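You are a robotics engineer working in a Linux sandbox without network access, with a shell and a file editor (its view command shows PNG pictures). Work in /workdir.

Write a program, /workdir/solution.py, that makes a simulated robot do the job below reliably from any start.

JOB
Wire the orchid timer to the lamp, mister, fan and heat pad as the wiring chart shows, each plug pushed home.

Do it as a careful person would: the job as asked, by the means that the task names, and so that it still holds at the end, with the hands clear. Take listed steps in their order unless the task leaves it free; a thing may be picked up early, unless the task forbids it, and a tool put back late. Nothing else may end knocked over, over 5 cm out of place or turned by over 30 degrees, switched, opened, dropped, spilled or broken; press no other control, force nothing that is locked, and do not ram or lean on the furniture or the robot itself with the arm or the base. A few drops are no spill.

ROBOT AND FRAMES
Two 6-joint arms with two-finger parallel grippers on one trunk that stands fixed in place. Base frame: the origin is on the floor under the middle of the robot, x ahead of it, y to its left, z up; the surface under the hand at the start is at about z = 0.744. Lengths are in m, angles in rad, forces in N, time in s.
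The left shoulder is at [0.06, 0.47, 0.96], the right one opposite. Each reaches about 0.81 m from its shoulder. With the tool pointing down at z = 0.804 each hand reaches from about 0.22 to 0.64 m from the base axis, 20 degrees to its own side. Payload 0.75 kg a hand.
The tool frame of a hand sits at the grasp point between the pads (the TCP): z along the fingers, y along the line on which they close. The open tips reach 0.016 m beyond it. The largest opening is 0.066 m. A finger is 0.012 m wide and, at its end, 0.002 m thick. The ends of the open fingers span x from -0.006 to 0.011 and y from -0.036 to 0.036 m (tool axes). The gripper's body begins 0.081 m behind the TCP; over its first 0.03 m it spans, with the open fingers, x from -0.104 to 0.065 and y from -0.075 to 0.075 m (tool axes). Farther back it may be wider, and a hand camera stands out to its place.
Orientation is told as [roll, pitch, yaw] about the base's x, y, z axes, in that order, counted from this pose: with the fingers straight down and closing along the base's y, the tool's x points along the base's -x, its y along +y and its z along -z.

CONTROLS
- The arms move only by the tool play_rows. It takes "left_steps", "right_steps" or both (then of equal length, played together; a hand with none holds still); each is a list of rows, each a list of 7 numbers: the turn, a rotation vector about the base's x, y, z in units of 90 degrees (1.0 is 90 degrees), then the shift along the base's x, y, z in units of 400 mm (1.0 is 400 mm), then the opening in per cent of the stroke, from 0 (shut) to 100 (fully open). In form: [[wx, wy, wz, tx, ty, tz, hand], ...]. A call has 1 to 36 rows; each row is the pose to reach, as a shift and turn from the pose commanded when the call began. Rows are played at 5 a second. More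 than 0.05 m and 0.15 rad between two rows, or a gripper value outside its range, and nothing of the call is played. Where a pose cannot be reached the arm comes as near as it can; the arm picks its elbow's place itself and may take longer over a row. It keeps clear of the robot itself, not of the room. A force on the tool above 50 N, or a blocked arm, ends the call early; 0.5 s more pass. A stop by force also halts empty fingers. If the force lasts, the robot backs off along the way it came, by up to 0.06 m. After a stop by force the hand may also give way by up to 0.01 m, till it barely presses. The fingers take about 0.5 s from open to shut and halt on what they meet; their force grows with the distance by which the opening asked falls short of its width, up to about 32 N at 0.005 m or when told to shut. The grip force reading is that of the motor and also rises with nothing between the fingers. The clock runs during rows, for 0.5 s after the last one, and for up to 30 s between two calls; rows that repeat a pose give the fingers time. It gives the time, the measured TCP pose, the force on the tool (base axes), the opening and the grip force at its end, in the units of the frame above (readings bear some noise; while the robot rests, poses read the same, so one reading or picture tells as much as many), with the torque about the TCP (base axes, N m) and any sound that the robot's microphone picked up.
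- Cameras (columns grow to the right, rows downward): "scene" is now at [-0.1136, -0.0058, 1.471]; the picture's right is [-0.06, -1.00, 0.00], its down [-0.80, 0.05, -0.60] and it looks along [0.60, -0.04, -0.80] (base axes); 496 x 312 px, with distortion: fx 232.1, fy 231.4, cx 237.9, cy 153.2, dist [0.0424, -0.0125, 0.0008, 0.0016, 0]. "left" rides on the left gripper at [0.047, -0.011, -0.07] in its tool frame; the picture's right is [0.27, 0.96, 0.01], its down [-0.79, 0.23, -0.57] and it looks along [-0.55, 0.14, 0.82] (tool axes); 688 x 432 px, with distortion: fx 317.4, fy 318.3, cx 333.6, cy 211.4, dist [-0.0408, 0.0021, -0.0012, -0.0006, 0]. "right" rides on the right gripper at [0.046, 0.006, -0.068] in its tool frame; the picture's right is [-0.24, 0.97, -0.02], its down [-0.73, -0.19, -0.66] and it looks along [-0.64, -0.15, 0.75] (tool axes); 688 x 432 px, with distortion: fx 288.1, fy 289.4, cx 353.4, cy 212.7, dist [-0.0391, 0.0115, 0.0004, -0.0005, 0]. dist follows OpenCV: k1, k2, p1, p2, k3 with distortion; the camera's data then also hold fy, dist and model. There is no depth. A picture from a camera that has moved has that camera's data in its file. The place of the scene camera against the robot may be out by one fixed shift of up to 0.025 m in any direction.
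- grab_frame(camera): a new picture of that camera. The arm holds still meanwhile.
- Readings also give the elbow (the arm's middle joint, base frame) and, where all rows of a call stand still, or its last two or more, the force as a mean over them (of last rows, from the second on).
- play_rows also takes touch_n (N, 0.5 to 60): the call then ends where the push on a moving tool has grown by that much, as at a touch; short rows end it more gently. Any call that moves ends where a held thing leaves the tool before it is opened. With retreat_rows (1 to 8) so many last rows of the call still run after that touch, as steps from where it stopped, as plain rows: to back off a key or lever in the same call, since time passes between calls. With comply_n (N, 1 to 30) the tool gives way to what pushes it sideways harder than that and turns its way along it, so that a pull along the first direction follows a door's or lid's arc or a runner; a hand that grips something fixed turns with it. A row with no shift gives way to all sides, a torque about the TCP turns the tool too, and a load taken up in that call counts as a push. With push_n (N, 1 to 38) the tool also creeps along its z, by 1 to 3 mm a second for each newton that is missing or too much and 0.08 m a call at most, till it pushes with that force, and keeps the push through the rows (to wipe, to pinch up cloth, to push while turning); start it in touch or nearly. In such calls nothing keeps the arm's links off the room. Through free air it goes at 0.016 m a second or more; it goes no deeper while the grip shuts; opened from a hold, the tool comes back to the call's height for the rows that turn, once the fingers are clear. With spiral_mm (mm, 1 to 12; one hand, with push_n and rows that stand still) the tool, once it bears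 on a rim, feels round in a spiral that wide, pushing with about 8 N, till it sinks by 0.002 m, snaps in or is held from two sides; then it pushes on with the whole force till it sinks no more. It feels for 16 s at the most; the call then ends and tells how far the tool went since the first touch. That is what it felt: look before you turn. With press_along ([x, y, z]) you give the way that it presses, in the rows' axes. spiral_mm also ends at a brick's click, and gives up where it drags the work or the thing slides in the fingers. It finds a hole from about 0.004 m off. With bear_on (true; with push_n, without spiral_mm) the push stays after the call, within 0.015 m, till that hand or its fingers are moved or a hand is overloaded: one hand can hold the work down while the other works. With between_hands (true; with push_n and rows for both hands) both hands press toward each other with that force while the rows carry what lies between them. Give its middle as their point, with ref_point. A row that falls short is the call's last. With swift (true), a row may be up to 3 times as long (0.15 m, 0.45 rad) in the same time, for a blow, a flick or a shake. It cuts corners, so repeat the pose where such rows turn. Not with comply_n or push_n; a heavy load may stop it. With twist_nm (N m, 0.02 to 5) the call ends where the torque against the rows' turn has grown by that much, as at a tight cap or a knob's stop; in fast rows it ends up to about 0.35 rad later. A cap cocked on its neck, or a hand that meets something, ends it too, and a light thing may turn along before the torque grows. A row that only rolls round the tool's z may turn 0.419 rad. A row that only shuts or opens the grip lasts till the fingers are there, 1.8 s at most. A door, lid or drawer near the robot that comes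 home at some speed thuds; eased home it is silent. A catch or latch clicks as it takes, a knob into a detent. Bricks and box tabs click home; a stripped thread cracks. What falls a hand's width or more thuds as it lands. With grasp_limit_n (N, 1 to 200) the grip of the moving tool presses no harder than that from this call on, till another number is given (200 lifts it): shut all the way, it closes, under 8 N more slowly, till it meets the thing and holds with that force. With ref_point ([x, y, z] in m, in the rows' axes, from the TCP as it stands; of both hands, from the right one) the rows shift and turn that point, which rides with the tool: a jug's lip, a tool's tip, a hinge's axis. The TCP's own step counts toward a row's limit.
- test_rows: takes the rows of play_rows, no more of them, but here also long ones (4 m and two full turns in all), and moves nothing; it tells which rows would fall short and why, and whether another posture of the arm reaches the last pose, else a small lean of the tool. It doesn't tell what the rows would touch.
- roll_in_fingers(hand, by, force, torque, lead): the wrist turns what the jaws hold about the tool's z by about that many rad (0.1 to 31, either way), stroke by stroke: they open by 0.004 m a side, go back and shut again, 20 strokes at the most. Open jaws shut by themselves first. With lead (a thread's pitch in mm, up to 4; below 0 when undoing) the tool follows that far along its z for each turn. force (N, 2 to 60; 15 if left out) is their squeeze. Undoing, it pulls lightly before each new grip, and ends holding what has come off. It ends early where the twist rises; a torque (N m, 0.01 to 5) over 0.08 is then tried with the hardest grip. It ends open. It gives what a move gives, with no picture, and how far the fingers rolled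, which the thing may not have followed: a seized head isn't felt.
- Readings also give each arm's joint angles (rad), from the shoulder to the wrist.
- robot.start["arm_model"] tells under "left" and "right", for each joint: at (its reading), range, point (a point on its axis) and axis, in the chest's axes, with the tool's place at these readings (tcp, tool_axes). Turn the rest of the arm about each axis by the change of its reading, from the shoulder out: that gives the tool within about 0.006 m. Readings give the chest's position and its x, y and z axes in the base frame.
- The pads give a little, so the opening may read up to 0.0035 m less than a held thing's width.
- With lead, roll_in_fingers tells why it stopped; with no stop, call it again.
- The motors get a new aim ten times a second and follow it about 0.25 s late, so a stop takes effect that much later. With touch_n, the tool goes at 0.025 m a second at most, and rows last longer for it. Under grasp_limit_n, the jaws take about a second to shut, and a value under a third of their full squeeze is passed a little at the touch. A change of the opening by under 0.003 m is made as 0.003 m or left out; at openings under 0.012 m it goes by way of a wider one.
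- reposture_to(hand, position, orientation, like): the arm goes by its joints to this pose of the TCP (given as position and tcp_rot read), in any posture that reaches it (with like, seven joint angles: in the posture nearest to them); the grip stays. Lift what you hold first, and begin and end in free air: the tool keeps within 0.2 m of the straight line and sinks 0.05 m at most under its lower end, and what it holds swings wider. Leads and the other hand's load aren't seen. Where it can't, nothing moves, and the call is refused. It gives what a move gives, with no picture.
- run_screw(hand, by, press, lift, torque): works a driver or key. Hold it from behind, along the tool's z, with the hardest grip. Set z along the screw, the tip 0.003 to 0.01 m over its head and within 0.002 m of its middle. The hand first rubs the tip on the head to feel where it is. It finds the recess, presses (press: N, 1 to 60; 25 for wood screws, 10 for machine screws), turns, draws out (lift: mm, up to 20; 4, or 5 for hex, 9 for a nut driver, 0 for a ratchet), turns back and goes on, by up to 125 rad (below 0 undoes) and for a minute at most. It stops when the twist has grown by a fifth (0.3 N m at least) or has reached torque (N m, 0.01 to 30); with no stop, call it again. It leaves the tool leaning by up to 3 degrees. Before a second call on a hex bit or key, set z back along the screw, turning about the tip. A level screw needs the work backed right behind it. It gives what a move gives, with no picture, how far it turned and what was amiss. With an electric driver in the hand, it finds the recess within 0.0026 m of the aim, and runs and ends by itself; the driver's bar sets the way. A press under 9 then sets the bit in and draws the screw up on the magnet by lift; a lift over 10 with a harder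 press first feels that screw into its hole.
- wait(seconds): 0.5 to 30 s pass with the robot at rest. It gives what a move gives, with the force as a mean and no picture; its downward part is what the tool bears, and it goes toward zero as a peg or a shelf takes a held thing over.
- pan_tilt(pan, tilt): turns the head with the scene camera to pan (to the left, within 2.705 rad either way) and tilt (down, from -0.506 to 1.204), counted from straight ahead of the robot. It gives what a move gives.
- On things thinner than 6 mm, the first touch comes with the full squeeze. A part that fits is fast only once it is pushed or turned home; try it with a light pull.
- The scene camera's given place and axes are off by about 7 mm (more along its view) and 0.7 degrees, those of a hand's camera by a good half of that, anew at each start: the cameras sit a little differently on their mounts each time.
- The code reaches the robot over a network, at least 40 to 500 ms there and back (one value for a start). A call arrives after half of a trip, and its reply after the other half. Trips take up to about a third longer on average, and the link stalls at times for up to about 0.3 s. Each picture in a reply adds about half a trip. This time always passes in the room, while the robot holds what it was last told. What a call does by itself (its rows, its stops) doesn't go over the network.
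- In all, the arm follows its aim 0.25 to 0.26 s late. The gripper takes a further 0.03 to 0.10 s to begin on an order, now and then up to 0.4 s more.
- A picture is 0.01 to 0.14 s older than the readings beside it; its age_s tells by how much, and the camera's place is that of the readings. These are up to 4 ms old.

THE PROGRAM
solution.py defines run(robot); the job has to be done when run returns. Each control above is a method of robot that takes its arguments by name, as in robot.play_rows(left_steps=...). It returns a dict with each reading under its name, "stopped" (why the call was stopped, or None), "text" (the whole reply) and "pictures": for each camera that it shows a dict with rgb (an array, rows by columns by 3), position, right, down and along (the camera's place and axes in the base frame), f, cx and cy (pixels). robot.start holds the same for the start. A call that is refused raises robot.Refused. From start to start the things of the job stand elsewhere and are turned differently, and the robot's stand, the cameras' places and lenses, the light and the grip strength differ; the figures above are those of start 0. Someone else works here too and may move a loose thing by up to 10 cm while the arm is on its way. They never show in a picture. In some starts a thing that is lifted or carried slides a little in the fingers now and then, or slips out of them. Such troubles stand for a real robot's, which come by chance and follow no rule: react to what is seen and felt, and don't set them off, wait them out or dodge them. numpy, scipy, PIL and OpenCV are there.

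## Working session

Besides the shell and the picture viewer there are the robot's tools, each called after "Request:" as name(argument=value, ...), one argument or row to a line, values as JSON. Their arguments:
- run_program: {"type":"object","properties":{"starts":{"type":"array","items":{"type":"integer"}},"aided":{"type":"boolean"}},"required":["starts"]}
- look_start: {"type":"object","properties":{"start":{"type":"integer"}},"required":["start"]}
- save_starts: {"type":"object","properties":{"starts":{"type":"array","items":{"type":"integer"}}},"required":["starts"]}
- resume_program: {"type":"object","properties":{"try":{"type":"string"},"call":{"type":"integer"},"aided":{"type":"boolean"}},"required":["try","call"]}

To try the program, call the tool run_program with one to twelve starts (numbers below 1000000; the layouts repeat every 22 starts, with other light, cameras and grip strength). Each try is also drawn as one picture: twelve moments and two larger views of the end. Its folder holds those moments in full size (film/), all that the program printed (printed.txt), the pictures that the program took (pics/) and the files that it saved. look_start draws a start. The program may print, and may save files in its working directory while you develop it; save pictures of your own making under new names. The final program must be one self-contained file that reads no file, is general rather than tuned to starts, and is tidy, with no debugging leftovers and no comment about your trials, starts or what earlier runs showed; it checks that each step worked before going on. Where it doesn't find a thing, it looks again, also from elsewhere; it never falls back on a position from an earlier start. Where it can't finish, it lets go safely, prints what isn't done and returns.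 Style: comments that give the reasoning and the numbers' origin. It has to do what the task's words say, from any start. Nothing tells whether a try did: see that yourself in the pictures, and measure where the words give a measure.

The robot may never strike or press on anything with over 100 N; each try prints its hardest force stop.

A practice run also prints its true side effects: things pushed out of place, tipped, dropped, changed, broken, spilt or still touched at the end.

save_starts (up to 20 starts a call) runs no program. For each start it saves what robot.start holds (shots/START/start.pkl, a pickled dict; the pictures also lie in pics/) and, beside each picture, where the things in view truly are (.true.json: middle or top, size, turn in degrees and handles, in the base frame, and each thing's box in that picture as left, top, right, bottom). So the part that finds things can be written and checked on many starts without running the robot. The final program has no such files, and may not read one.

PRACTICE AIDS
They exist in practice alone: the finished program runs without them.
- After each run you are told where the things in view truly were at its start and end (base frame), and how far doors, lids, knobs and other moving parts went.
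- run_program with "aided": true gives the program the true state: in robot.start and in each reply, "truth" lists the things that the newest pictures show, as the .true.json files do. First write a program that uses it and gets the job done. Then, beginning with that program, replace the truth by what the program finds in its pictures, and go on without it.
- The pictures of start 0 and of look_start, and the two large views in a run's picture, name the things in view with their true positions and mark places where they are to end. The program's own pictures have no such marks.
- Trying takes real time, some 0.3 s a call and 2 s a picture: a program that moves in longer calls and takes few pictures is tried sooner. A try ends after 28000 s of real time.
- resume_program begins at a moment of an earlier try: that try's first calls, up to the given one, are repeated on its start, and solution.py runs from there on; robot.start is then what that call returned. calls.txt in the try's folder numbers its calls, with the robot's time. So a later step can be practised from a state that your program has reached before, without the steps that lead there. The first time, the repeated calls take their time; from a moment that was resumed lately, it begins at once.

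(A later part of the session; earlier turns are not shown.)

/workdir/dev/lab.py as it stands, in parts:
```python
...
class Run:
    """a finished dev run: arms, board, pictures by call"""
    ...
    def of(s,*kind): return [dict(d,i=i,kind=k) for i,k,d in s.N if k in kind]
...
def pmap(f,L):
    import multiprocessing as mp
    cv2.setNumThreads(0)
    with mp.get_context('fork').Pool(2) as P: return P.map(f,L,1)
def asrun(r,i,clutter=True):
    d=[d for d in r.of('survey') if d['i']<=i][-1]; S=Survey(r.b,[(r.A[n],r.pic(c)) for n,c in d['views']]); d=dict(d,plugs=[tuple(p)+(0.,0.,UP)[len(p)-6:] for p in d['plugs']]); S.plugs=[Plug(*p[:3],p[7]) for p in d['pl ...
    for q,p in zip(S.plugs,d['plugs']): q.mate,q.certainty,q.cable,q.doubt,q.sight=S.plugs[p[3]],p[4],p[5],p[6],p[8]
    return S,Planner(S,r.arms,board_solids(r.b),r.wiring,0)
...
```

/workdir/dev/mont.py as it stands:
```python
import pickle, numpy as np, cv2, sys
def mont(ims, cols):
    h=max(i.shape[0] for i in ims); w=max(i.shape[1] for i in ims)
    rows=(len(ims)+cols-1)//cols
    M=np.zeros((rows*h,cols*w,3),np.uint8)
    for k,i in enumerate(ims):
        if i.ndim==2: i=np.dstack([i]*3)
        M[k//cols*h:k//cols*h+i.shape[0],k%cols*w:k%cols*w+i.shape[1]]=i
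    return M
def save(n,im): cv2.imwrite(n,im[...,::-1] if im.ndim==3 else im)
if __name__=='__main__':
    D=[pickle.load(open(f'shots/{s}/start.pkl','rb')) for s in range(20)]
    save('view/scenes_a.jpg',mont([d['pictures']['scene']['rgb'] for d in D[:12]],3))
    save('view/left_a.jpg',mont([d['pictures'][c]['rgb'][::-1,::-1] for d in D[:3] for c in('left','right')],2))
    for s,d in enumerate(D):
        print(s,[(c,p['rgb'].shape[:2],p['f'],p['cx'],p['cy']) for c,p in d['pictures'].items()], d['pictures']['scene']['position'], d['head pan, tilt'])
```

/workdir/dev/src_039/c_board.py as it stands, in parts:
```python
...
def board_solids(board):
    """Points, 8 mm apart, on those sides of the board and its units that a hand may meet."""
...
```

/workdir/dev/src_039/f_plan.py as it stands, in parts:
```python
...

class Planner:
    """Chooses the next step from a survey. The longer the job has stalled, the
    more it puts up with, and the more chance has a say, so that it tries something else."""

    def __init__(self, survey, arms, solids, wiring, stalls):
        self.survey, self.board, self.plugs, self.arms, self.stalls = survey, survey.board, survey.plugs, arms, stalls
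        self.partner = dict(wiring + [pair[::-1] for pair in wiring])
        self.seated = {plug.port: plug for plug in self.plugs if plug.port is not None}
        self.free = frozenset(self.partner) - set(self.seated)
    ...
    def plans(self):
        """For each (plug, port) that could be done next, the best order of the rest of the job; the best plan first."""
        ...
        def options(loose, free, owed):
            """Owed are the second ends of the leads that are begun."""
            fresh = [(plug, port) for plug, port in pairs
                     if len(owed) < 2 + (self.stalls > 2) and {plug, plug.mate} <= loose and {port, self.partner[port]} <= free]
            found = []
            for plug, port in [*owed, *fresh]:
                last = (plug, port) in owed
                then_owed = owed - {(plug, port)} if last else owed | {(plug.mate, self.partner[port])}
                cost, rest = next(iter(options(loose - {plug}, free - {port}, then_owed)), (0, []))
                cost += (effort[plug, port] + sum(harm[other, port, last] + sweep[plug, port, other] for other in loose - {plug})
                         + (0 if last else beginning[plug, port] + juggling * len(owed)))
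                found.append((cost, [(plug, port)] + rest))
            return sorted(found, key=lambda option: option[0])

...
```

```bash
cd /workdir && cat dev/p5.py && cat dev/lab.py && ls runs 2>/dev/null | tail -5; ls
```

```text
exec(open('dev/lab.py').read())
# smoke test of the planner on all as-run surveys of these runs
import warnings,traceback
warnings.simplefilter('error',RuntimeWarning); import gc
def one(run):
    r=Run(run); out=[]
    for d in r.of('survey'):
        try:
            gc.collect(); S,P=asrun(r,d['i'])
            if not P.loose: continue
            s=P.next_step(P.miswired()); out.append('%d:%s%s'%(d['i'],s.port if s.direct else 'sh' if s.grasp is s.plug else 'dr','*' if P.upper_end(s.plug) else 'o' if any(loop(p) for p in P.loose) else ''))
        except Trouble as t: out.append('%d:T'%d['i'])
        except Exception: out.append('%d:EXC %s'%(d['i'],traceback.format_exc()[-400:]))
    return run,' '.join(out)
for x in pmap(one,sys.argv[1:]): print(*x)
import sys,os,glob,pickle,json,time; sys.path.insert(0,'/workdir/dev')
for _f in sorted(glob.glob('/workdir/src/*.py')): exec(compile(open(_f).read(),_f,'exec'))
from mont import mont,save
np.set_printoptions(suppress=True,linewidth=200,precision=4)
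LOG=[0]
def loadlog(run,pics=True):
    L=pickle.load(open(run+'/log.pkl','rb')); F={c:sorted(glob.glob(f'{run}/pics/*_{c}.png'),key=lambda f:int(os.path.basename(f).split('_')[0])) for c in('left','right','scene')}
    for n,k,r in L:
        if isinstance(r,str): continue
        for c,p in r['pictures'].items():
            p['file']=F[c].pop(0)
            if pics: p['rgb0']=p.get('rgb'); p['rgb']=cv2.imread(p['file'])[...,::-1]
    return L
class End(BaseException): pass
class Replay:
    class Refused(Exception): pass
    def __init__(s,run,upto=None): s.L=loadlog(run); s.start=s.L[0][2]; s.i=0; s.upto=upto or len(s.L)
    def __getattr__(s,n):
        def f(**k):
            s.i+=1; LOG[:]=[s.i]
            if s.i>=s.upto or s.L[s.i][0]!=n: raise End(s.i)
            r=s.L[s.i][2]
            if isinstance(r,str): raise s.Refused(r)
            return r
        return f
def t5(run):
    R=Replay(run); o=pickle.load(open(run+'/out.pkl','rb')); arms=[Arm(R,n) for n in('left','right')]; A={a.name:a for a in arms}
    def look(n,i): R.i=i-1; return A[n].look()
    o['scene']=Picture([r for n,k,r in R.L if k.get('camera')=='scene'][0]['pictures']['scene'])
    cal=Calibration(find_board(o['scene']),arms)
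    for a in arms: P=o['cal'][a.name]=[look(a.name,i) for i in o['cal'][a.name]]; a.find_fingers(P); cal.fit(a,P)
    for k in('survey','chart'): o[k]=[(A[n],look(n,i)) for n,i in o[k]]
    T={}
    for n,k,r in R.L:
        for t in r.get('truth',[]):
            if t['name']=='barrel plug' and all(length(np.array(c)-t['centre'])>.006 for c in T): T[tuple(t['centre'])]=t
    o['plugs']=list(T.values()); o['pairs']={(t[1]['centre'][1],t[2]['centre'][1]) for n,k,r in R.L for L in [r.get('truth',[])] for t in zip(L,L[1:],L[2:]) if [x['name'] for x in t]==['black lead','barrel plug','barrel plug']}
    return R,arms,cal,o
def draw(S,k=1.):
    im=np.dstack([(255-S.dark.max(0)*120).astype(np.uint8)]*3); b=S.board; px=lambda P:((b.to_board(P)-S.CORNER)[:,1::-1]/S.CELL).round().astype(np.int32); done=set(); col=iter([(255,0,0),(0,160,0),(0,0,255),(200,0,200)]+[(0,0,0)]*9)
    for u in px(S.clutter): cv2.circle(im,tuple(map(int,u)),1,(255,150,0))
    for p in S.plugs:
        if p in done: continue
        c=next(col); done|={p,p.mate}
        if p.mate: cv2.polylines(im,[px(p.cable)],False,c)
        for e in filter(None,(p,p.mate)): cv2.polylines(im,[px(e.to_base([[-.013,.007,0],[.013,.007,0],[.023,0,0],[.013,-.007,0],[-.013,-.007,0]]))],True,c)
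    return cv2.resize(np.ascontiguousarray(im[::-1,::-1][:255]),None,fx=k,fy=k,interpolation=cv2.INTER_AREA)
def notes(run): return pickle.load(open(run+'/notes.pkl','rb'))[0]
def extra(r): return [l for l in r['text'].split('\n') if not l.startswith(('left','right','chest','time','head','stops so'))]
def pushlog(run,a,b):
    L=pickle.load(open(run+'/log.pkl','rb'))
    for i,k,d in notes(run):
        if a<=i<=b and k in('push','ease'): print(i,k,d.get('force'),(d['tip']*1e3).round(1),d['felt'].round(),(d['lag']*1e3).round() if 'lag' in d else '',extra(L[i][2]))
class Run:
    """a finished dev run: arms, board, pictures by call"""
    def __init__(s,run):
        if '/' not in run: run=glob.glob('runs/*'+run.replace('s','_start'))[0]
        s.run=run; s.R=Replay.__new__(Replay); s.L=s.R.L=loadlog(run,False); s.R.upto=len(s.L); s.R.start=s.L[0][2]; s.load(0)
        if s.L[1][0]=='grab_frame' and s.L[1][1]['camera']=='left': s.load(1); s.load(2); s.R.start=dict(s.R.start,pictures={**s.L[1][2]['pictures'],**s.L[2][2]['pictures']})
        s.N,s.M=pickle.load(open(run+'/notes.pkl','rb')); s.A={n:Arm(s.R,n) for n in('left','right')}; s.arms=list(s.A.values())
        for c in s.of('cal')[-1:]:
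            s.b=Board(*c['board']); s.wiring=c['wiring']
            for a,v in zip(s.arms,c['arms']): a.errors,a.camera_shift,a.glare,a.black=v; a.errors=np.r_[a.errors,np.zeros(6)][:18]; a.free_view=a.finger_distance(FULL_OPENING)
    def of(s,*kind): return [dict(d,i=i,kind=k) for i,k,d in s.N if k in kind]
    def load(s,i):
        for p in s.L[i][2]['pictures'].values(): p['rgb']=cv2.imread(p['file'])[...,::-1]
    def pic(s,i):
        s.load(i); a=s.A[s.L[i][1]['camera']]; s.R.i=i-1
        a.take([r for n,k,r in s.L[:i] if not isinstance(r,str) and a.name+'_width' in r][-1]); p=a.look(); p.arm=a; return p
    def truth(s,i,near):
        T=[t for t in s.L[i][2].get('truth',[]) if t['name']=='barrel plug']
        return min(T,key=lambda t:length(t['centre']-near)) if T else None
def crop(p,c,w=60,h=60,k=3,marks=(),gain=1.,text=''):
    c=np.round(c).astype(int); im=cv2.resize(cv2.getRectSubPix(p.rgb,(2*w+1,2*h+1),(float(c[0]),float(c[1]))),None,fx=k,fy=k,interpolation=cv2.INTER_CUBIC); im=(255*(im/255.)**(1/gain)).astype(np.uint8)
    for P,col in marks:
        for u in np.reshape(P,(-1,2)): cv2.circle(im,tuple(int(round(x)) for x in (u-c+[w+.5,h+.5])*k-.5),0 if k<2.5 else 1,col,-1)
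    im=np.ascontiguousarray(im[::-1,::-1]); cv2.putText(im,str(text),(3,14),0,.45,(0,255,255)); return im
def pushes(run,v=1):
    r=Run(run); cur=None; out=[]
    for d in r.of('front','check','push','ease','after'):
        if d['kind']=='front': cur=dict(d,push=[],ease=[],check=[]); out.append(cur)
        elif d['kind']=='after': cur['after']=d
        elif cur: cur[d['kind']].append(d)
    for c in out:
        P=c['push']
        if not P or not v: continue
        hunt=[p for p in P if p['force']<=4]; k=c['check'][0]; l=P[-1]
        print(run,c['i'],c['arm'][0],c['port'],'%.0f/%.0f'%(c['tilt']/DEG,c['lean']/DEG),'chk',((k['centre']-k['before'][0])@k['axes']*1e3).round(1),'%.2f'%k['share'],'hunt',len(hunt),' '.join('%.1f'%(p['tip'][0]*1e3) for p in P[len(hunt)-2:]),'F',l['force'],l['felt'].round(),(l['tip'][1:]*1e3).round(1),'lag1 %.0f'%(l['lag'][0]*1e3),'ease %.1f'%(c['ease'][-1]['tip'][0]*1e3) if c['ease'] else '',*[x for p in P+c['ease'] for x in extra(r.L[p['i']][2]) if x!='heard: snap'])
    return r,out
def true_leads(r,calls):
    T=[]
    for i in calls:
        L=r.L[i][2].get('truth',[])
        for t in zip(L,L[1:],L[2:]):
            if [x['name'] for x in t]==['black lead','barrel plug','barrel plug']: T.append(np.array([t[1]['centre'],t[2]['centre']]))
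    return T
def surveys(run):
    r=Run(run); out=[]
    for d in r.of('survey'):
        T=true_leads(r,[i for _,i in d['views']]); P=d['plugs']; t=[]
        for j,p in enumerate(P):
            if p[3] is None: t.append('stray')
            elif p[3]>j:
                e=np.array([p[0],P[p[3]][0]]); dd=[length(x-y) for x in T for y in(e,e[::-1])]
                t.append('%.0f'%p[4]+('' if any(x.max()<.007 for x in dd) else 'OFF' if any(x.max()<.016 for x in dd) else 'WRONG' if any(x.min()<.007 for x in dd) else '?'))
        out.append('%d:'%d['i']+','.join(t))
    print(run,*out)
def judge(r,calls,P):
    """P: list of (centre,heading,port,mate index,certainty,...)"""
    T=[]
    for t in true_leads(r,calls):
        if all(length(t-u).max()>.004 for u in T): T.append(t)
    if not T or not P: return '-'
    T=np.array(T).reshape(-1,3); C=np.array([p[0] for p in P]); off=np.zeros(3)
    for _ in range(3): idx=length(C[:,None]+off-T).argmin(1); off=np.median(T[idx]-C,0)
    err=length((C+off-T[idx])[:,:2]); t=[]
    for j,p in enumerate(P):
        if p[3] is None: t.append('stray')
        elif p[3]>j: t.append('%.0f'%p[4]+('WRONG' if idx[j]//2!=idx[p[3]]//2 or idx[j]==idx[p[3]] else '')+('OFF%.0f'%(1e3*err[[j,p[3]]].max()) if err[[j,p[3]]].max()>.007 else ''))
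    return ','.join(t)
def surveys(run):
    r=Run(run); print(run,*['%d:'%d['i']+judge(r,[i for _,i in d['views']],d['plugs']) for d in r.of('survey')])
def resurvey(r,d,earlier=()):
    V=[(r.A[n],r.pic(i)) for n,i in d['views']]; S=Survey(r.b,V); S.pair_up([plug_in(r.b,p[2]) for p in d['plugs'] if p[2] is not None],earlier); S.V=V
    S.text=judge(r,[i for _,i in d['views']],[(p.centre,p.heading,p.port,p.mate and S.plugs.index(p.mate),p.certainty) for p in S.plugs]); return S
def ortho(S,k=.0015,x=(.02,-.36),y=(.45,-.45),z=-.03):
    b=S.board; xs,ys=np.arange(*x,-k),np.arange(*y,-k); G=b.to_base(grid(xs,ys,[z])).reshape(len(xs),len(ys),3)
    Q=np.array([view_quality(a,p.joints,G) for a,p in S.V]); I=np.array([cv2.remap(p.rgb,p.project(G).astype(np.float32),None,1) for a,p in S.V])
    im=np.take_along_axis(I,Q.argmax(0)[None,...,None],0)[0].copy(); im[Q.max(0)==0]=(0,0,255); return im
def recal(r):
    """calibration again from the pictures of a run"""
    end=r.of('cal')[0]['i']; calls=[i for i,(n,k,x) in enumerate(r.L[:end+1]) if n=='grab_frame']
    sc=[i for i in calls if r.L[i][1]['camera']=='scene'][0]; r.load(sc); cal=Calibration(find_board(Picture(r.L[sc][2]['pictures']['scene'])),r.arms); cal.P={}
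    for a in r.arms: a.errors=np.zeros(18)
    for a in r.arms:
        P=cal.P[a]=[r.pic(i) for i in calls if r.L[i][1]['camera']==a.name]
        for n in range(3,len(P)+1,3): a.find_fingers(P[:n]); cal.fit(a,P[:n])
    return cal
def truth_of(r,d):
    """true leads (n,2,3) in the run's own frame"""
    if not hasattr(r,'off'):
        d0=r.of('survey')[0]; T=np.array(true_leads(r,[i for _,i in d0['views']])).reshape(-1,3); C=np.array([p[0] for p in d0['plugs']]); r.off=np.zeros(3)
        for _ in range(3): r.off=np.median(T[length(C[:,None]+r.off-T).argmin(1)]-C,0)
    T=[]
    for t in true_leads(r,[i for _,i in d['views']]):
        if all(length(t-u).max()>.006 for u in T): T.append(t)
    return np.reshape(T,(-1,2,3))-r.off
def distinct(r):
    out=[]; last=None
    for d in r.of('survey'):
        T=truth_of(r,d).reshape(-1,3)
        if last is None or len(T)!=len(last) or length(T[:,None]-last).min(1).max()>.012: out.append(d); last=T
    return out
RUNS=['012s0','012s10']+['016s%d'%s for s in(21,3,14,9)]+['018s%d'%s for s in(21,9,5,15,6,8)]
def pmap(f,L):
    import multiprocessing as mp
    cv2.setNumThreads(0)
    with mp.get_context('fork').Pool(2) as P: return P.map(f,L,1)
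def asrun(r,i,clutter=True):
    d=[d for d in r.of('survey') if d['i']<=i][-1]; S=Survey(r.b,[(r.A[n],r.pic(c)) for n,c in d['views']]); d=dict(d,plugs=[tuple(p)+(0.,0.,UP)[len(p)-6:] for p in d['plugs']]); S.plugs=[Plug(*p[:3],p[7]) for p in d['plugs']]
    for q,p in zip(S.plugs,d['plugs']): q.mate,q.certainty,q.cable,q.doubt,q.sight=S.plugs[p[3]],p[4],p[5],p[6],p[8]
    return S,Planner(S,r.arms,board_solids(r.b),r.wiring,0)
RUNS=['012s0','012s10','016s14']+['018s%d'%s for s in(21,9,5,15,6,8)]+['019s%d'%s for s in(21,5,3,1,2,4,7,11)]
R020=['020s%d'%s for s in(3,1,2,12,13,16,17,18,19,20)]
039_start70
039_start71
039_start73
039_start76
039_start77
dev
pics
runs
shots
solution.py
src
start0
view
```

```bash
cd /workdir && cat src/b_arm.py && cat dev/build.py
```

```text
# ---------------------------------------------------------------- the arms

# Link lengths, and the crank of the upper arm, as the robot's arm model gives them.
UPPER_ARM, FOREARM, HAND, CRANK = 0.3059, 0.300, 0.1997, 0.196
FULL_OPENING = 0.066
ASTRAY = 0.007  # in free air a move ends within about 4 mm of its goal
KEEP_OUT = 0.155  # the robot holds the gripper's body off its own platform, from an x between 0.14 and 0.168 on
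# The box round the gripper's body that the task gives, the camera's front, and the open finger tips.
BODY_CORNERS = np.vstack([grid([-0.104, 0.065], [-0.075, 0.075], [-0.081, -0.111]), grid([0.07], [-0.035, 0.035], [-0.06])])
HAND_CORNERS = np.vstack([BODY_CORNERS, grid([0], [-0.036, 0.036], [0.016])])
# Each joint's stiffness in N m / rad, from the way the readings trail the commands under a load.
STIFFNESS = np.array([70.0, 290.0, 280.0, 75.0, 135.0, 30.0])


def comfortable(joints):
    """Within the joints' ranges, and well away from a straight elbow and a
    straight wrist, where the arm no longer follows its rows."""
    return np.all((joints > [-0.9, -1.0, 0.7, -2.0, 0.27, -2.9]) & (joints < [1.9, 1.15, 2.85, 2.0, 2.1, 2.9]), -1)


def finger_outline(opening, reach):
    """For each finger, five points of the tool frame along which the hand's
    camera sees its outline: down the outer edge, across the tip, and up the front edge."""
    back, front = np.array([0.0087, opening / 2, 0.0153]), np.array([-0.0011, opening / 2, 0.0154])
    outer = back + [0, 0.0024, 0]
    finger = np.array([outer + reach * np.array([0.203, 0.428, -1]), outer, back,
                       front, front + reach * np.array([-0.352, 0.095, -1])])
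    return np.array([finger, finger * [1, -1, 1]])


def hand_clearance(position, axes, opening, points):
    """How far the nearest of these points is from the hand, for each of its poses.
    The hand is taken as four convex pieces, and the gap between the fingers as solid."""
    x, y, z = np.moveaxis((points - position[..., None, :]) @ axes, -1, 0)
    height, aside = 0.016 - z, abs(y)
    fingers = [-height, -0.081 - z, 0.92 * (aside - opening / 2 - 0.0024 - 0.428 * height),
               0.94 * (-0.0015 - 0.352 * height - x), 0.98 * (x - 0.010 - 0.203 * height)]
    rail = [z + 0.077, -0.125 - z, aside - 0.075, abs(x) - 0.035]
    wrist = [z + 0.055, -0.22 - z, aside - 0.045, -0.035 - x, x - 0.07]  # with the camera
    bracket = [z + 0.081, -0.16 - z, aside - 0.025, -0.104 - x, x]
    return np.min([np.max(piece, 0) for piece in (fingers, rail, wrist, bracket)], (0, -1), initial=1.0)


class Arm:
    """One arm with its gripper and camera. Joints are as read; poses are true
    ones, that is, corrected by the calibration."""

    def __init__(self, robot, name):
        self.robot, self.name = robot, name
        self.side = 1 if name == "left" else -1
        self.shoulder = np.array([0.06, 0.47 * self.side, 0.96])
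        self.errors = np.zeros(18)  # six joint offsets, the camera's shift and turn, and the shoulder's
        self.camera_shift = np.zeros(3)
        self.trim = np.zeros((2, 6))  # what the leads were found to lack, for joints that fall and that rise
        self.sense = np.zeros(6)  # the way each joint last moved
        # High up at the arm's own side, out of the other arm's way and of the scene camera's view.
        self.rest = self.inverse(np.array([0.25, 0.44 * self.side, 1.07]), hand_axes(0.0))
        self.take(robot.start)
        self.aim = self.joints
        self.adrift = True  # whether the robot's commanded pose may differ from that aim
        self.other = None  # the other arm
        self.opening = self.width
        self.lens = Picture(robot.start["pictures"][name])
        position, axes = self.forward(self.joints)
        self.mount_position = (self.lens.position - position) @ axes
        self.mount_axes = axes.T @ self.lens.axes
        self.free_view = self.finger_distance(FULL_OPENING)

    # Kinematics: these take single postures or whole arrays of them.

    def forward(self, joints):
        q = np.moveaxis(joints, -1, 0)
        waist = turn(Z, -self.side * q[0])
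        upper, fore = waist @ turn(Y, q[1] + CRANK), waist @ turn(Y, q[1] + q[2])
        axes = fore @ turn(Z, -self.side * q[3]) @ turn(Y, q[4]) @ turn(Z, -self.side * q[5])
        return self.shoulder + UPPER_ARM * upper[..., Z] + FOREARM * fore[..., Z] + HAND * axes[..., Z], axes

    def inverse(self, position, axes):
        """Joints with the elbow up; a pose out of reach comes out with the elbow straight."""
        x, y, z = np.moveaxis(position - HAND * axes[..., Z] - self.shoulder, -1, 0)
        span = np.clip(np.sqrt(x * x + y * y + z * z), 0.05, UPPER_ARM + FOREARM - 1e-6)
        waist, slope = np.arctan2(y, x), np.arctan2(np.hypot(x, y), z)
        upper = slope - np.arccos((UPPER_ARM ** 2 + span ** 2 - FOREARM ** 2) / (2 * UPPER_ARM * span))
        fore = slope + np.arccos((FOREARM ** 2 + span ** 2 - UPPER_ARM ** 2) / (2 * FOREARM * span))
        wrist = turn(Y, -fore) @ turn(Z, -waist) @ axes
        return np.stack([-self.side * waist, upper - CRANK, fore - upper + CRANK,
                         -self.side * np.arctan2(wrist[..., Y, Z], wrist[..., X, Z]),
                         np.arctan2(length(wrist[..., :2, Z]), wrist[..., Z, Z]),
                         -self.side * np.arctan2(wrist[..., Z, Y], -wrist[..., Z, X])], -1)

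    def joints_for(self, position, axes):
        slant = Rotation.from_rotvec(self.errors[15:]).as_matrix()
        return self.inverse(self.shoulder + (position - self.shoulder - self.errors[12:15]) @ slant, slant.T @ axes) - self.errors[:6]

    def pose(self, joints=None, errors=None):
        errors = self.errors if errors is None else errors
        position, axes = self.forward((self.joints if joints is None else joints) + errors[:6])
        slant = Rotation.from_rotvec(errors[15:]).as_matrix()
        return self.shoulder + errors[12:15] + (position - self.shoulder) @ slant.T, slant @ axes

    def point(self, local, joints=None):
        """Where a point of the tool frame is."""
        position, axes = self.pose(joints)
        return position + apply(axes, local)

    def rearmost(self, joints):
        """The least x of the gripper's body, as the robot reckons it."""
        position, axes = self.forward(joints)
        return position[..., X] + np.min(axes[..., X, :] @ BODY_CORNERS.T, -1)

    def bend(self, local, force):
        """How far the aims must lead the joints for a point of the tool to press with this force."""
        slopes = (self.point(local, self.joints + 1e-5 * np.eye(6)) - self.point(local)) / 1e-5
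        return slopes @ force / STIFFNESS

    # The camera.

    def camera_pose(self, joints, errors=None):
        errors = self.errors if errors is None else errors
        position, axes = self.pose(joints, errors)
        # The turn is about the finger tips, so it leaves them in place in the picture.
        tips, slant = np.array([0.004, 0, 0.010]), Rotation.from_rotvec(errors[9:12]).as_matrix()
        mount = tips + slant @ (self.mount_position + errors[6:9] - tips)
        return position + axes @ mount, axes @ slant @ self.mount_axes

    def would_see(self, joints, points, errors=None):
        position, axes = self.camera_pose(joints, errors)
        return self.lens.pixels(unapply(axes, points - position))

    def tool_pixels(self, local):
        """Where points of the tool frame show in the hand's pictures."""
        return self.lens.pixels((local - self.mount_position - self.camera_shift) @ self.mount_axes)

    def place(self, picture):
        """Gives the picture its camera's true pose, by the present calibration."""
        picture.position, picture.axes = self.camera_pose(picture.joints)
        return picture

    def look(self):
        picture = Picture(self.robot.grab_frame(camera=self.name)["pictures"][self.name])
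        axes = picture.axes @ self.mount_axes.T
        picture.joints = self.inverse(picture.position - axes @ self.mount_position, axes)
        picture.free_view = self.finger_distance(self.width)
        picture.call = LOG[0]  #DEV
        return self.place(picture)

    def finger_distance(self, opening):
        """For each pixel, how far it is from the fingers and the picture's rim."""
        free = np.zeros(self.lens.value.shape, np.uint8)
        free[1:-1, 1:-1] = 1
        for sign, *outlines in zip((1, -1), *(finger_outline(opening, reach) for reach in (0.03, 0.06, 0.08))):
            pixels = self.tool_pixels(np.vstack(outlines + [[0, 0.07 * sign, -0.075]]))
            cv2.fillConvexPoly(free, cv2.convexHull(pixels.astype(np.int32)), 0)
        return cv2.distanceTransform(free, cv2.DIST_L2, 5)

    def unmasked(self, pixels, margin):
        return sample(self.free_view, pixels) > margin

    def find_fingers(self, pictures):
        """Measures the camera's shift on its bracket by the outline of the open
        fingers, the only thing that stays sharp in the mean of different views."""
        image = blur(np.mean([picture.value for picture in pictures], 0), 0.7)
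        self.camera_shift = np.zeros(3)
        outline = finger_outline(FULL_OPENING, 0.03)
        starts, ends = outline[:, (0, 2, 3), None], outline[:, (1, 3, 4), None]
        points = starts + np.linspace(0.15, 0.85, 10)[:, None] * (ends - starts)
        along = self.tool_pixels(points + 0.01 * (ends - starts)) - self.tool_pixels(points)
        along[1] *= -1
        normals = (along[..., ::-1] * [-1, 1] / length(along)[..., None]).reshape(-1, 2)
        points = points.reshape(-1, 3)
        across = np.arange(-0.009, 0.0091, 0.0008)
        shifts = grid(across, across, np.arange(-0.012, 0.0121, 0.003)) @ self.mount_axes.T
        pixels = self.tool_pixels(points - shifts[:, None])
        contrast = np.log((sample(image, pixels + 3 * normals) + 10) / (sample(image, pixels - 3 * normals) + 10))
        fit = np.r_[1000 * shifts[np.minimum(contrast, 0.8).mean(1).argmax()], 0]
        for _ in range(3):
            edges = find_edges(image, self.tool_pixels(points - fit[:3] / 1000), normals, 4)[0]
            # The fourth unknown is how many pixels glare eats off every dark edge.
            fit = optimize.least_squares(
                lambda f: ((self.tool_pixels(points - f[:3] / 1000) - edges) * normals).sum(1) - f[3],
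                fit, loss="cauchy", f_scale=0.5).x
        self.camera_shift = fit[:3] / 1000
        self.glare = fit[3]
        self.free_view = self.finger_distance(FULL_OPENING)
        # The leads catch more light than the fingers do.
        self.black = 1.5 * np.median(pictures[0].rgb[self.free_view == 0], 0)

    def darkness(self, picture, distance):
        """For each pixel, how far it is from the colour of its surroundings toward
        black: 0 on the table, 1 on a lead. Patches over 5 cm wide count as surroundings."""
        span = int(0.025 * picture.focal[0] / distance) * 2 + 1
        ground = cv2.morphologyEx(blur(picture.rgb, 1), cv2.MORPH_CLOSE, np.ones((span, span), np.uint8))
        depth = np.maximum(ground - self.black, 0)
        return ((ground - picture.rgb) * depth).sum(2) / ((depth * depth).sum(2) + 500)

    # Motion.

    def take(self, reply):
        axes = Rotation.from_euler("xyz", reply[self.name + "_tcp_rot"]).as_matrix() @ TOOL_DOWN
        self.joints = self.inverse(np.array(reply[self.name + "_position"]), axes)
        self.force = np.array(reply[self.name + "_ft_force"])
        self.width = reply[self.name + "_width"]

    def call(self, control, **arguments):
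        try:
            reply = control(**arguments)
        except self.robot.Refused as refusal:
            raise Trouble(f"a move of the {self.name} arm was refused: {refusal}") from refusal
        self.take(reply)
        return reply

    def play(self, aims):
        """Plays joint aims as rows, and returns the reply."""
        position, axes = self.forward(self.aim)
        positions, all_axes = self.forward(np.array(aims))
        rows = np.c_[Rotation.from_matrix(all_axes @ axes.T).as_rotvec() / (np.pi / 2), (positions - position) / 0.4,
                     np.full(len(aims), min(100.0, 100 * self.opening / FULL_OPENING))]
        reply = self.call(self.robot.play_rows, **{self.name + "_steps": rows.tolist()})
        self.aim = aims[-1]
        # A stop resets the commanded poses of both arms.
        for arm in (self, self.other) if reply["stopped"] else ():
            arm.take(reply)
            arm.aim, arm.adrift = arm.joints + arm.lead(arm.joints, 0), True
        return reply

    def lead(self, joints, sense):
        """By how much the aim must lead joints that move in this sense: by their sag
        and their friction. At shoulder and elbow both grow with the weight's lever."""
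        position, axes = self.forward(joints)
        hand = length((position - 0.12 * axes[:, Z] - self.shoulder)[:2])
        elbow = UPPER_ARM * np.sin(joints[1] + CRANK)
        lever = np.array([0, 0.6 * hand + 0.4 * elbow, hand - elbow, 0, 0, 0])
        friction = [0.0027, 0.0039, 0.0024, 0.0025, 0.003, 0.0015] + lever * [0, 0.030, 0.0185, 0, 0, 0]
        trim = (self.trim[0] * (1 - sense) + self.trim[1] * (1 + sense)) / 2
        return lever * [0, -0.054, -0.027, 0, 0, 0] + sense * friction + trim

    def anchor(self):
        """Rows count from the commanded pose, which is known only to a centimetre or two
        at the start and after a stop. A posture call, here at the rest, sets it exactly."""
        self.aim, self.adrift = self.rest + self.lead(self.rest, 0), False
        position, axes = self.forward(self.aim)
        self.call(self.robot.reposture_to, hand=self.name, position=position.tolist(), like=np.insert(self.aim, 2, 0).tolist(),
                  orientation=Rotation.from_matrix(axes @ TOOL_DOWN).as_euler("xyz").tolist())

    def path(self, origin, goal, speed):
        """Joints for each row of an eased move. The tool goes straight and turns as
        it would if the joints moved evenly, which keeps the wrist from straightening."""
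        start, end = self.forward(origin)[0], self.forward(goal)[0]
        for count in itertools.count(2):
            share = np.linspace(0, 1, count + 1)[:, None]
            share = share * share * (3 - 2 * share)
            even = origin + share * (goal - origin)
            straight = self.inverse(start + share * (end - start), self.forward(even)[1])
            path = straight if np.all(comfortable(straight) >= comfortable(even)) else even
            positions, axes = self.forward(path)
            turns = Rotation.from_matrix(axes[1:] @ axes[:-1].transpose(0, 2, 1)).magnitude()
            if length(np.diff(positions, axis=0)).max() < 0.2 * speed and turns.max() < 0.12 and abs(np.diff(path, axis=0)).max() < 0.2:
                return path

    def aim_for(self, before, joints):
        """The aim that takes the joints on from one posture to the next."""
        self.sense = np.clip(self.sense + (joints - before) / 0.0008, -1, 1)
        return joints + self.lead(joints, self.sense)

    def go(self, goal, speed=0.16):
        """Moves to these joints, and returns how far the tool is from their pose."""
        path = self.path(self.joints, goal, speed)
        aims = [self.aim_for(before, joints) for before, joints in zip(path, path[1:])]
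        # If the hand bears on something, the old aim may be more than one row away.
        aims[:1] = np.linspace(self.aim, aims[0], 2 + int(abs(aims[0] - self.aim).sum() / 0.07))[1:]
        for first in range(0, len(aims), 36):
            reply = self.play(aims[first:first + 36])
            if reply["stopped"]:
                raise Trouble(f"the {self.name} arm was stopped: {reply['stopped']}")
        MOVES.append((self.name, path[0], goal, self.sense, self.aim, self.joints, len(aims), LOG[0]))  #DEV
        miss = length(self.pose()[0] - self.pose(goal)[0])
        # Rows that the robot cuts short, to keep clear of itself, shift its commanded pose without a word.
        self.adrift |= miss > ASTRAY
        return miss

    def move(self, position, axes, speed=0.16):
        self.go(self.joints_for(position, axes), speed)

    def settle(self, position, axes, tolerance):
        """Moves gently to a pose in free air, and again while the readings miss it."""
        goal = self.joints_for(position, axes)
        for _ in range(5):
            miss = self.go(goal, 0.06)
            if miss > ASTRAY:
                raise Trouble(f"the {self.name} hand did not get where it was sent")
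            lack = np.clip(goal - self.joints, -0.006, 0.006) * [self.sense == -1, self.sense == 1]
            self.trim = np.clip(self.trim + 0.3 * lack, -0.008, 0.008)
            if miss < tolerance:
                break

    def grip(self, opening):
        self.opening = opening
        self.play([self.aim] * 3)


MOVES = []  #DEV
NOTES = []  #DEV
def note(kind, **k): NOTES.append((LOG[0], kind, k))  #DEV
import sys,glob,re
def source(dev=True):
    s=''.join(open(f).read() for f in sorted(glob.glob('/workdir/src/*.py')))
    return s if dev else ''.join(l for l in s.splitlines(True) if not l.rstrip().endswith('#DEV'))
if __name__=='__main__':
    if sys.argv[1:]==['final']: s=source(False)
    else: s=source()+''.join(open(f).read() for f in sys.argv[1:])+open('/workdir/dev/hook.py').read()
    compile(s,'s','exec'); open('/workdir/solution.py','w').write(s); print(s.count('\n'),'lines')
```

```bash
cd /workdir && ls runs | tr '\n' ' ' && cat > dev/o1.py <<'EOF'
exec(open('dev/lab.py').read())
# how much a fixed order of the leads costs in the planner's own terms
import gc
src=open('src/f_plan.py').read()
ORD={0:0,3:0,1:1,2:1,6:2,5:2,7:3,4:3}
src2=src.replace("class Planner:","class Planner2:").replace("                last = (plug, port) in owed\n","                last = (plug, port) in owed\n                if last and any(ORD[f]<ORD[port] for f in free): continue\n").replace("cost, rest = next(iter(options(loose - {plug}, free - {port}, then_owed)), (0, []))","cost, rest = next(iter(options(loose - {plug}, free - {port}, then_owed)), (0 if len(free)==1 else 1e4, []))")
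exec(src2[src2.index("class Planner2:"):])
def one(run):
    r=Run(run); d=r.of('survey')[0]
    S,P=asrun(r,d['i']); a=P.plans()[0]; Q=Planner2(S,r.arms,board_solids(r.b),r.wiring,0); b=Q.plans()[0]
    return run,P.ranked[0],[p for _,p in a],Q.ranked[0],[p for _,p in b]
for x in pmap(one,sys.argv[1:]): print(*x)
EOF
python3 dev/o1.py $(ls runs | grep -E '^03[569]_' | sed 's/_start/s/') 2>&1 | tail -30
```

```text
002_start1 004_start0 005_start0 005_start22 006_start0 007_start0 007_start3 007_start7 008_start0 009_start1 009_start8 009_start9 010_start10 010_start13 010_start14 010_start18 010_start2 010_start21 010_start3 010_start4 010_start5 010_start6 011_start0 011_start10 011_start13 011_start5 012_start0 012_start10 013_start10 014_start10 015_start10 016_start14 016_start21 016_start3 016_start9 017_start10 017_start3 017_start9 018_start15 018_start21 018_start5 018_start6 018_start8 018_start9 019_start1 019_start11 019_start2 019_start21 019_start3 019_start4 019_start5 019_start7 020_start1 020_start12 020_start13 020_start16 020_start17 020_start18 020_start19 020_start2 020_start20 020_start3 021_start1 022_start1 023_start1 024_start1 025_start1 026_start1 027_start1 028_start12 029_start44 029_start45 029_start50 029_start52 029_start53 029_start57 029_start62 029_start63 030_start53 031_start53 032_start63 033_start52 034_start52 035_start14 035_start52 035_start53 035_start62 035_start63 036_start67 036_start68 036_start69 036_start78 036_start79 036_start82 036_start83 036_start86 037_start67 038_start67 039_start69 039_start70 039_start71 039_start73 039_start76 039_start77 multiprocessing.pool.RemoteTraceback: 
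"""
Traceback (most recent call last):
  File "/workdir/dev/o1.py", line 9, in one
    r=Run(run); d=r.of('survey')[0]
  File "<string>", line 58, in __init__
  File "<string>", line 7, in loadlog
FileNotFoundError: [Errno 2] No such file or directory: 'runs/036_start69/log.pkl'
"""

The above exception was the direct cause of the following exception:

Traceback (most recent call last):
  File "/workdir/dev/o1.py", line 12, in <module>
    for x in pmap(one,sys.argv[1:]): print(*x)
             ~~~~^^^^^^^^^^^^^^^^^^
  File "<string>", line 158, in pmap
FileNotFoundError: [Errno 2] No such file or directory: 'runs/036_start69/log.pkl'
```

```bash
cd /workdir && python3 dev/o1.py $(ls runs | grep -E '^03[569]_' | grep -v 036_start69 | sed 's/_start/s/') 2>&1 | tail -30
```

```text
035s14 59.7 [5, 4, 6, 7, 1, 3, 2, 0] 62.7 [0, 1, 3, 2, 4, 5, 6, 7]
035s52 33.7 [2, 1, 0, 3, 5, 6, 7, 4] 39.3 [3, 0, 1, 2, 5, 6, 7, 4]
035s53 62.9 [5, 6, 7, 4, 1, 0, 2, 3] 68.9 [3, 1, 0, 2, 5, 6, 7, 4]
035s62 58.7 [3, 0, 2, 1, 6, 5, 4, 7] 58.7 [3, 0, 2, 1, 6, 5, 4, 7]
035s63 64.1 [4, 6, 5, 7, 0, 3, 2, 1] 69.7 [3, 0, 2, 1, 4, 6, 5, 7]
036s67 55.1 [4, 7, 6, 5, 1, 2, 3, 0] 57.5 [0, 3, 2, 1, 4, 6, 5, 7]
036s68 36.0 [2, 1, 3, 0, 7, 4, 6, 5] 41.0 [0, 3, 2, 1, 4, 6, 5, 7]
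036s78 34.7 [6, 5, 2, 1, 3, 0, 7, 4] 54.4 [2, 3, 0, 1, 6, 5, 7, 4]
036s79 36.1 [6, 5, 7, 4, 1, 2, 0, 3] 45.0 [0, 1, 3, 2, 6, 5, 7, 4]
036s82 48.1 [0, 3, 1, 2, 4, 7, 6, 5] 52.2 [0, 3, 1, 2, 4, 6, 5, 7]
036s83 33.0 [6, 5, 7, 4, 3, 1, 2, 0] 58.3 [5, 3, 0, 2, 1, 6, 7, 4]
036s86 44.1 [7, 5, 6, 4, 2, 1, 0, 3] 66.6 [0, 1, 3, 2, 7, 5, 6, 4]
039s69 42.9 [2, 1, 3, 0, 6, 5, 4, 7] 49.9 [3, 2, 0, 1, 6, 5, 4, 7]
039s70 70.8 [3, 7, 4, 0, 2, 1, 6, 5] 82.2 [3, 0, 2, 1, 6, 5, 7, 4]
039s71 72.7 [1, 2, 3, 0, 7, 5, 6, 4] 78.6 [0, 3, 2, 1, 7, 5, 6, 4]
039s73 30.7 [5, 6, 1, 2, 0, 3, 4, 7] 38.6 [0, 2, 3, 1, 5, 6, 4, 7]
039s76 30.7 [2, 1, 6, 5, 7, 4, 0, 3] 33.7 [0, 3, 2, 1, 6, 5, 4, 7]
039s77 35.0 [7, 4, 2, 3, 1, 0, 6, 5] 38.0 [0, 2, 3, 1, 6, 5, 7, 4]
```

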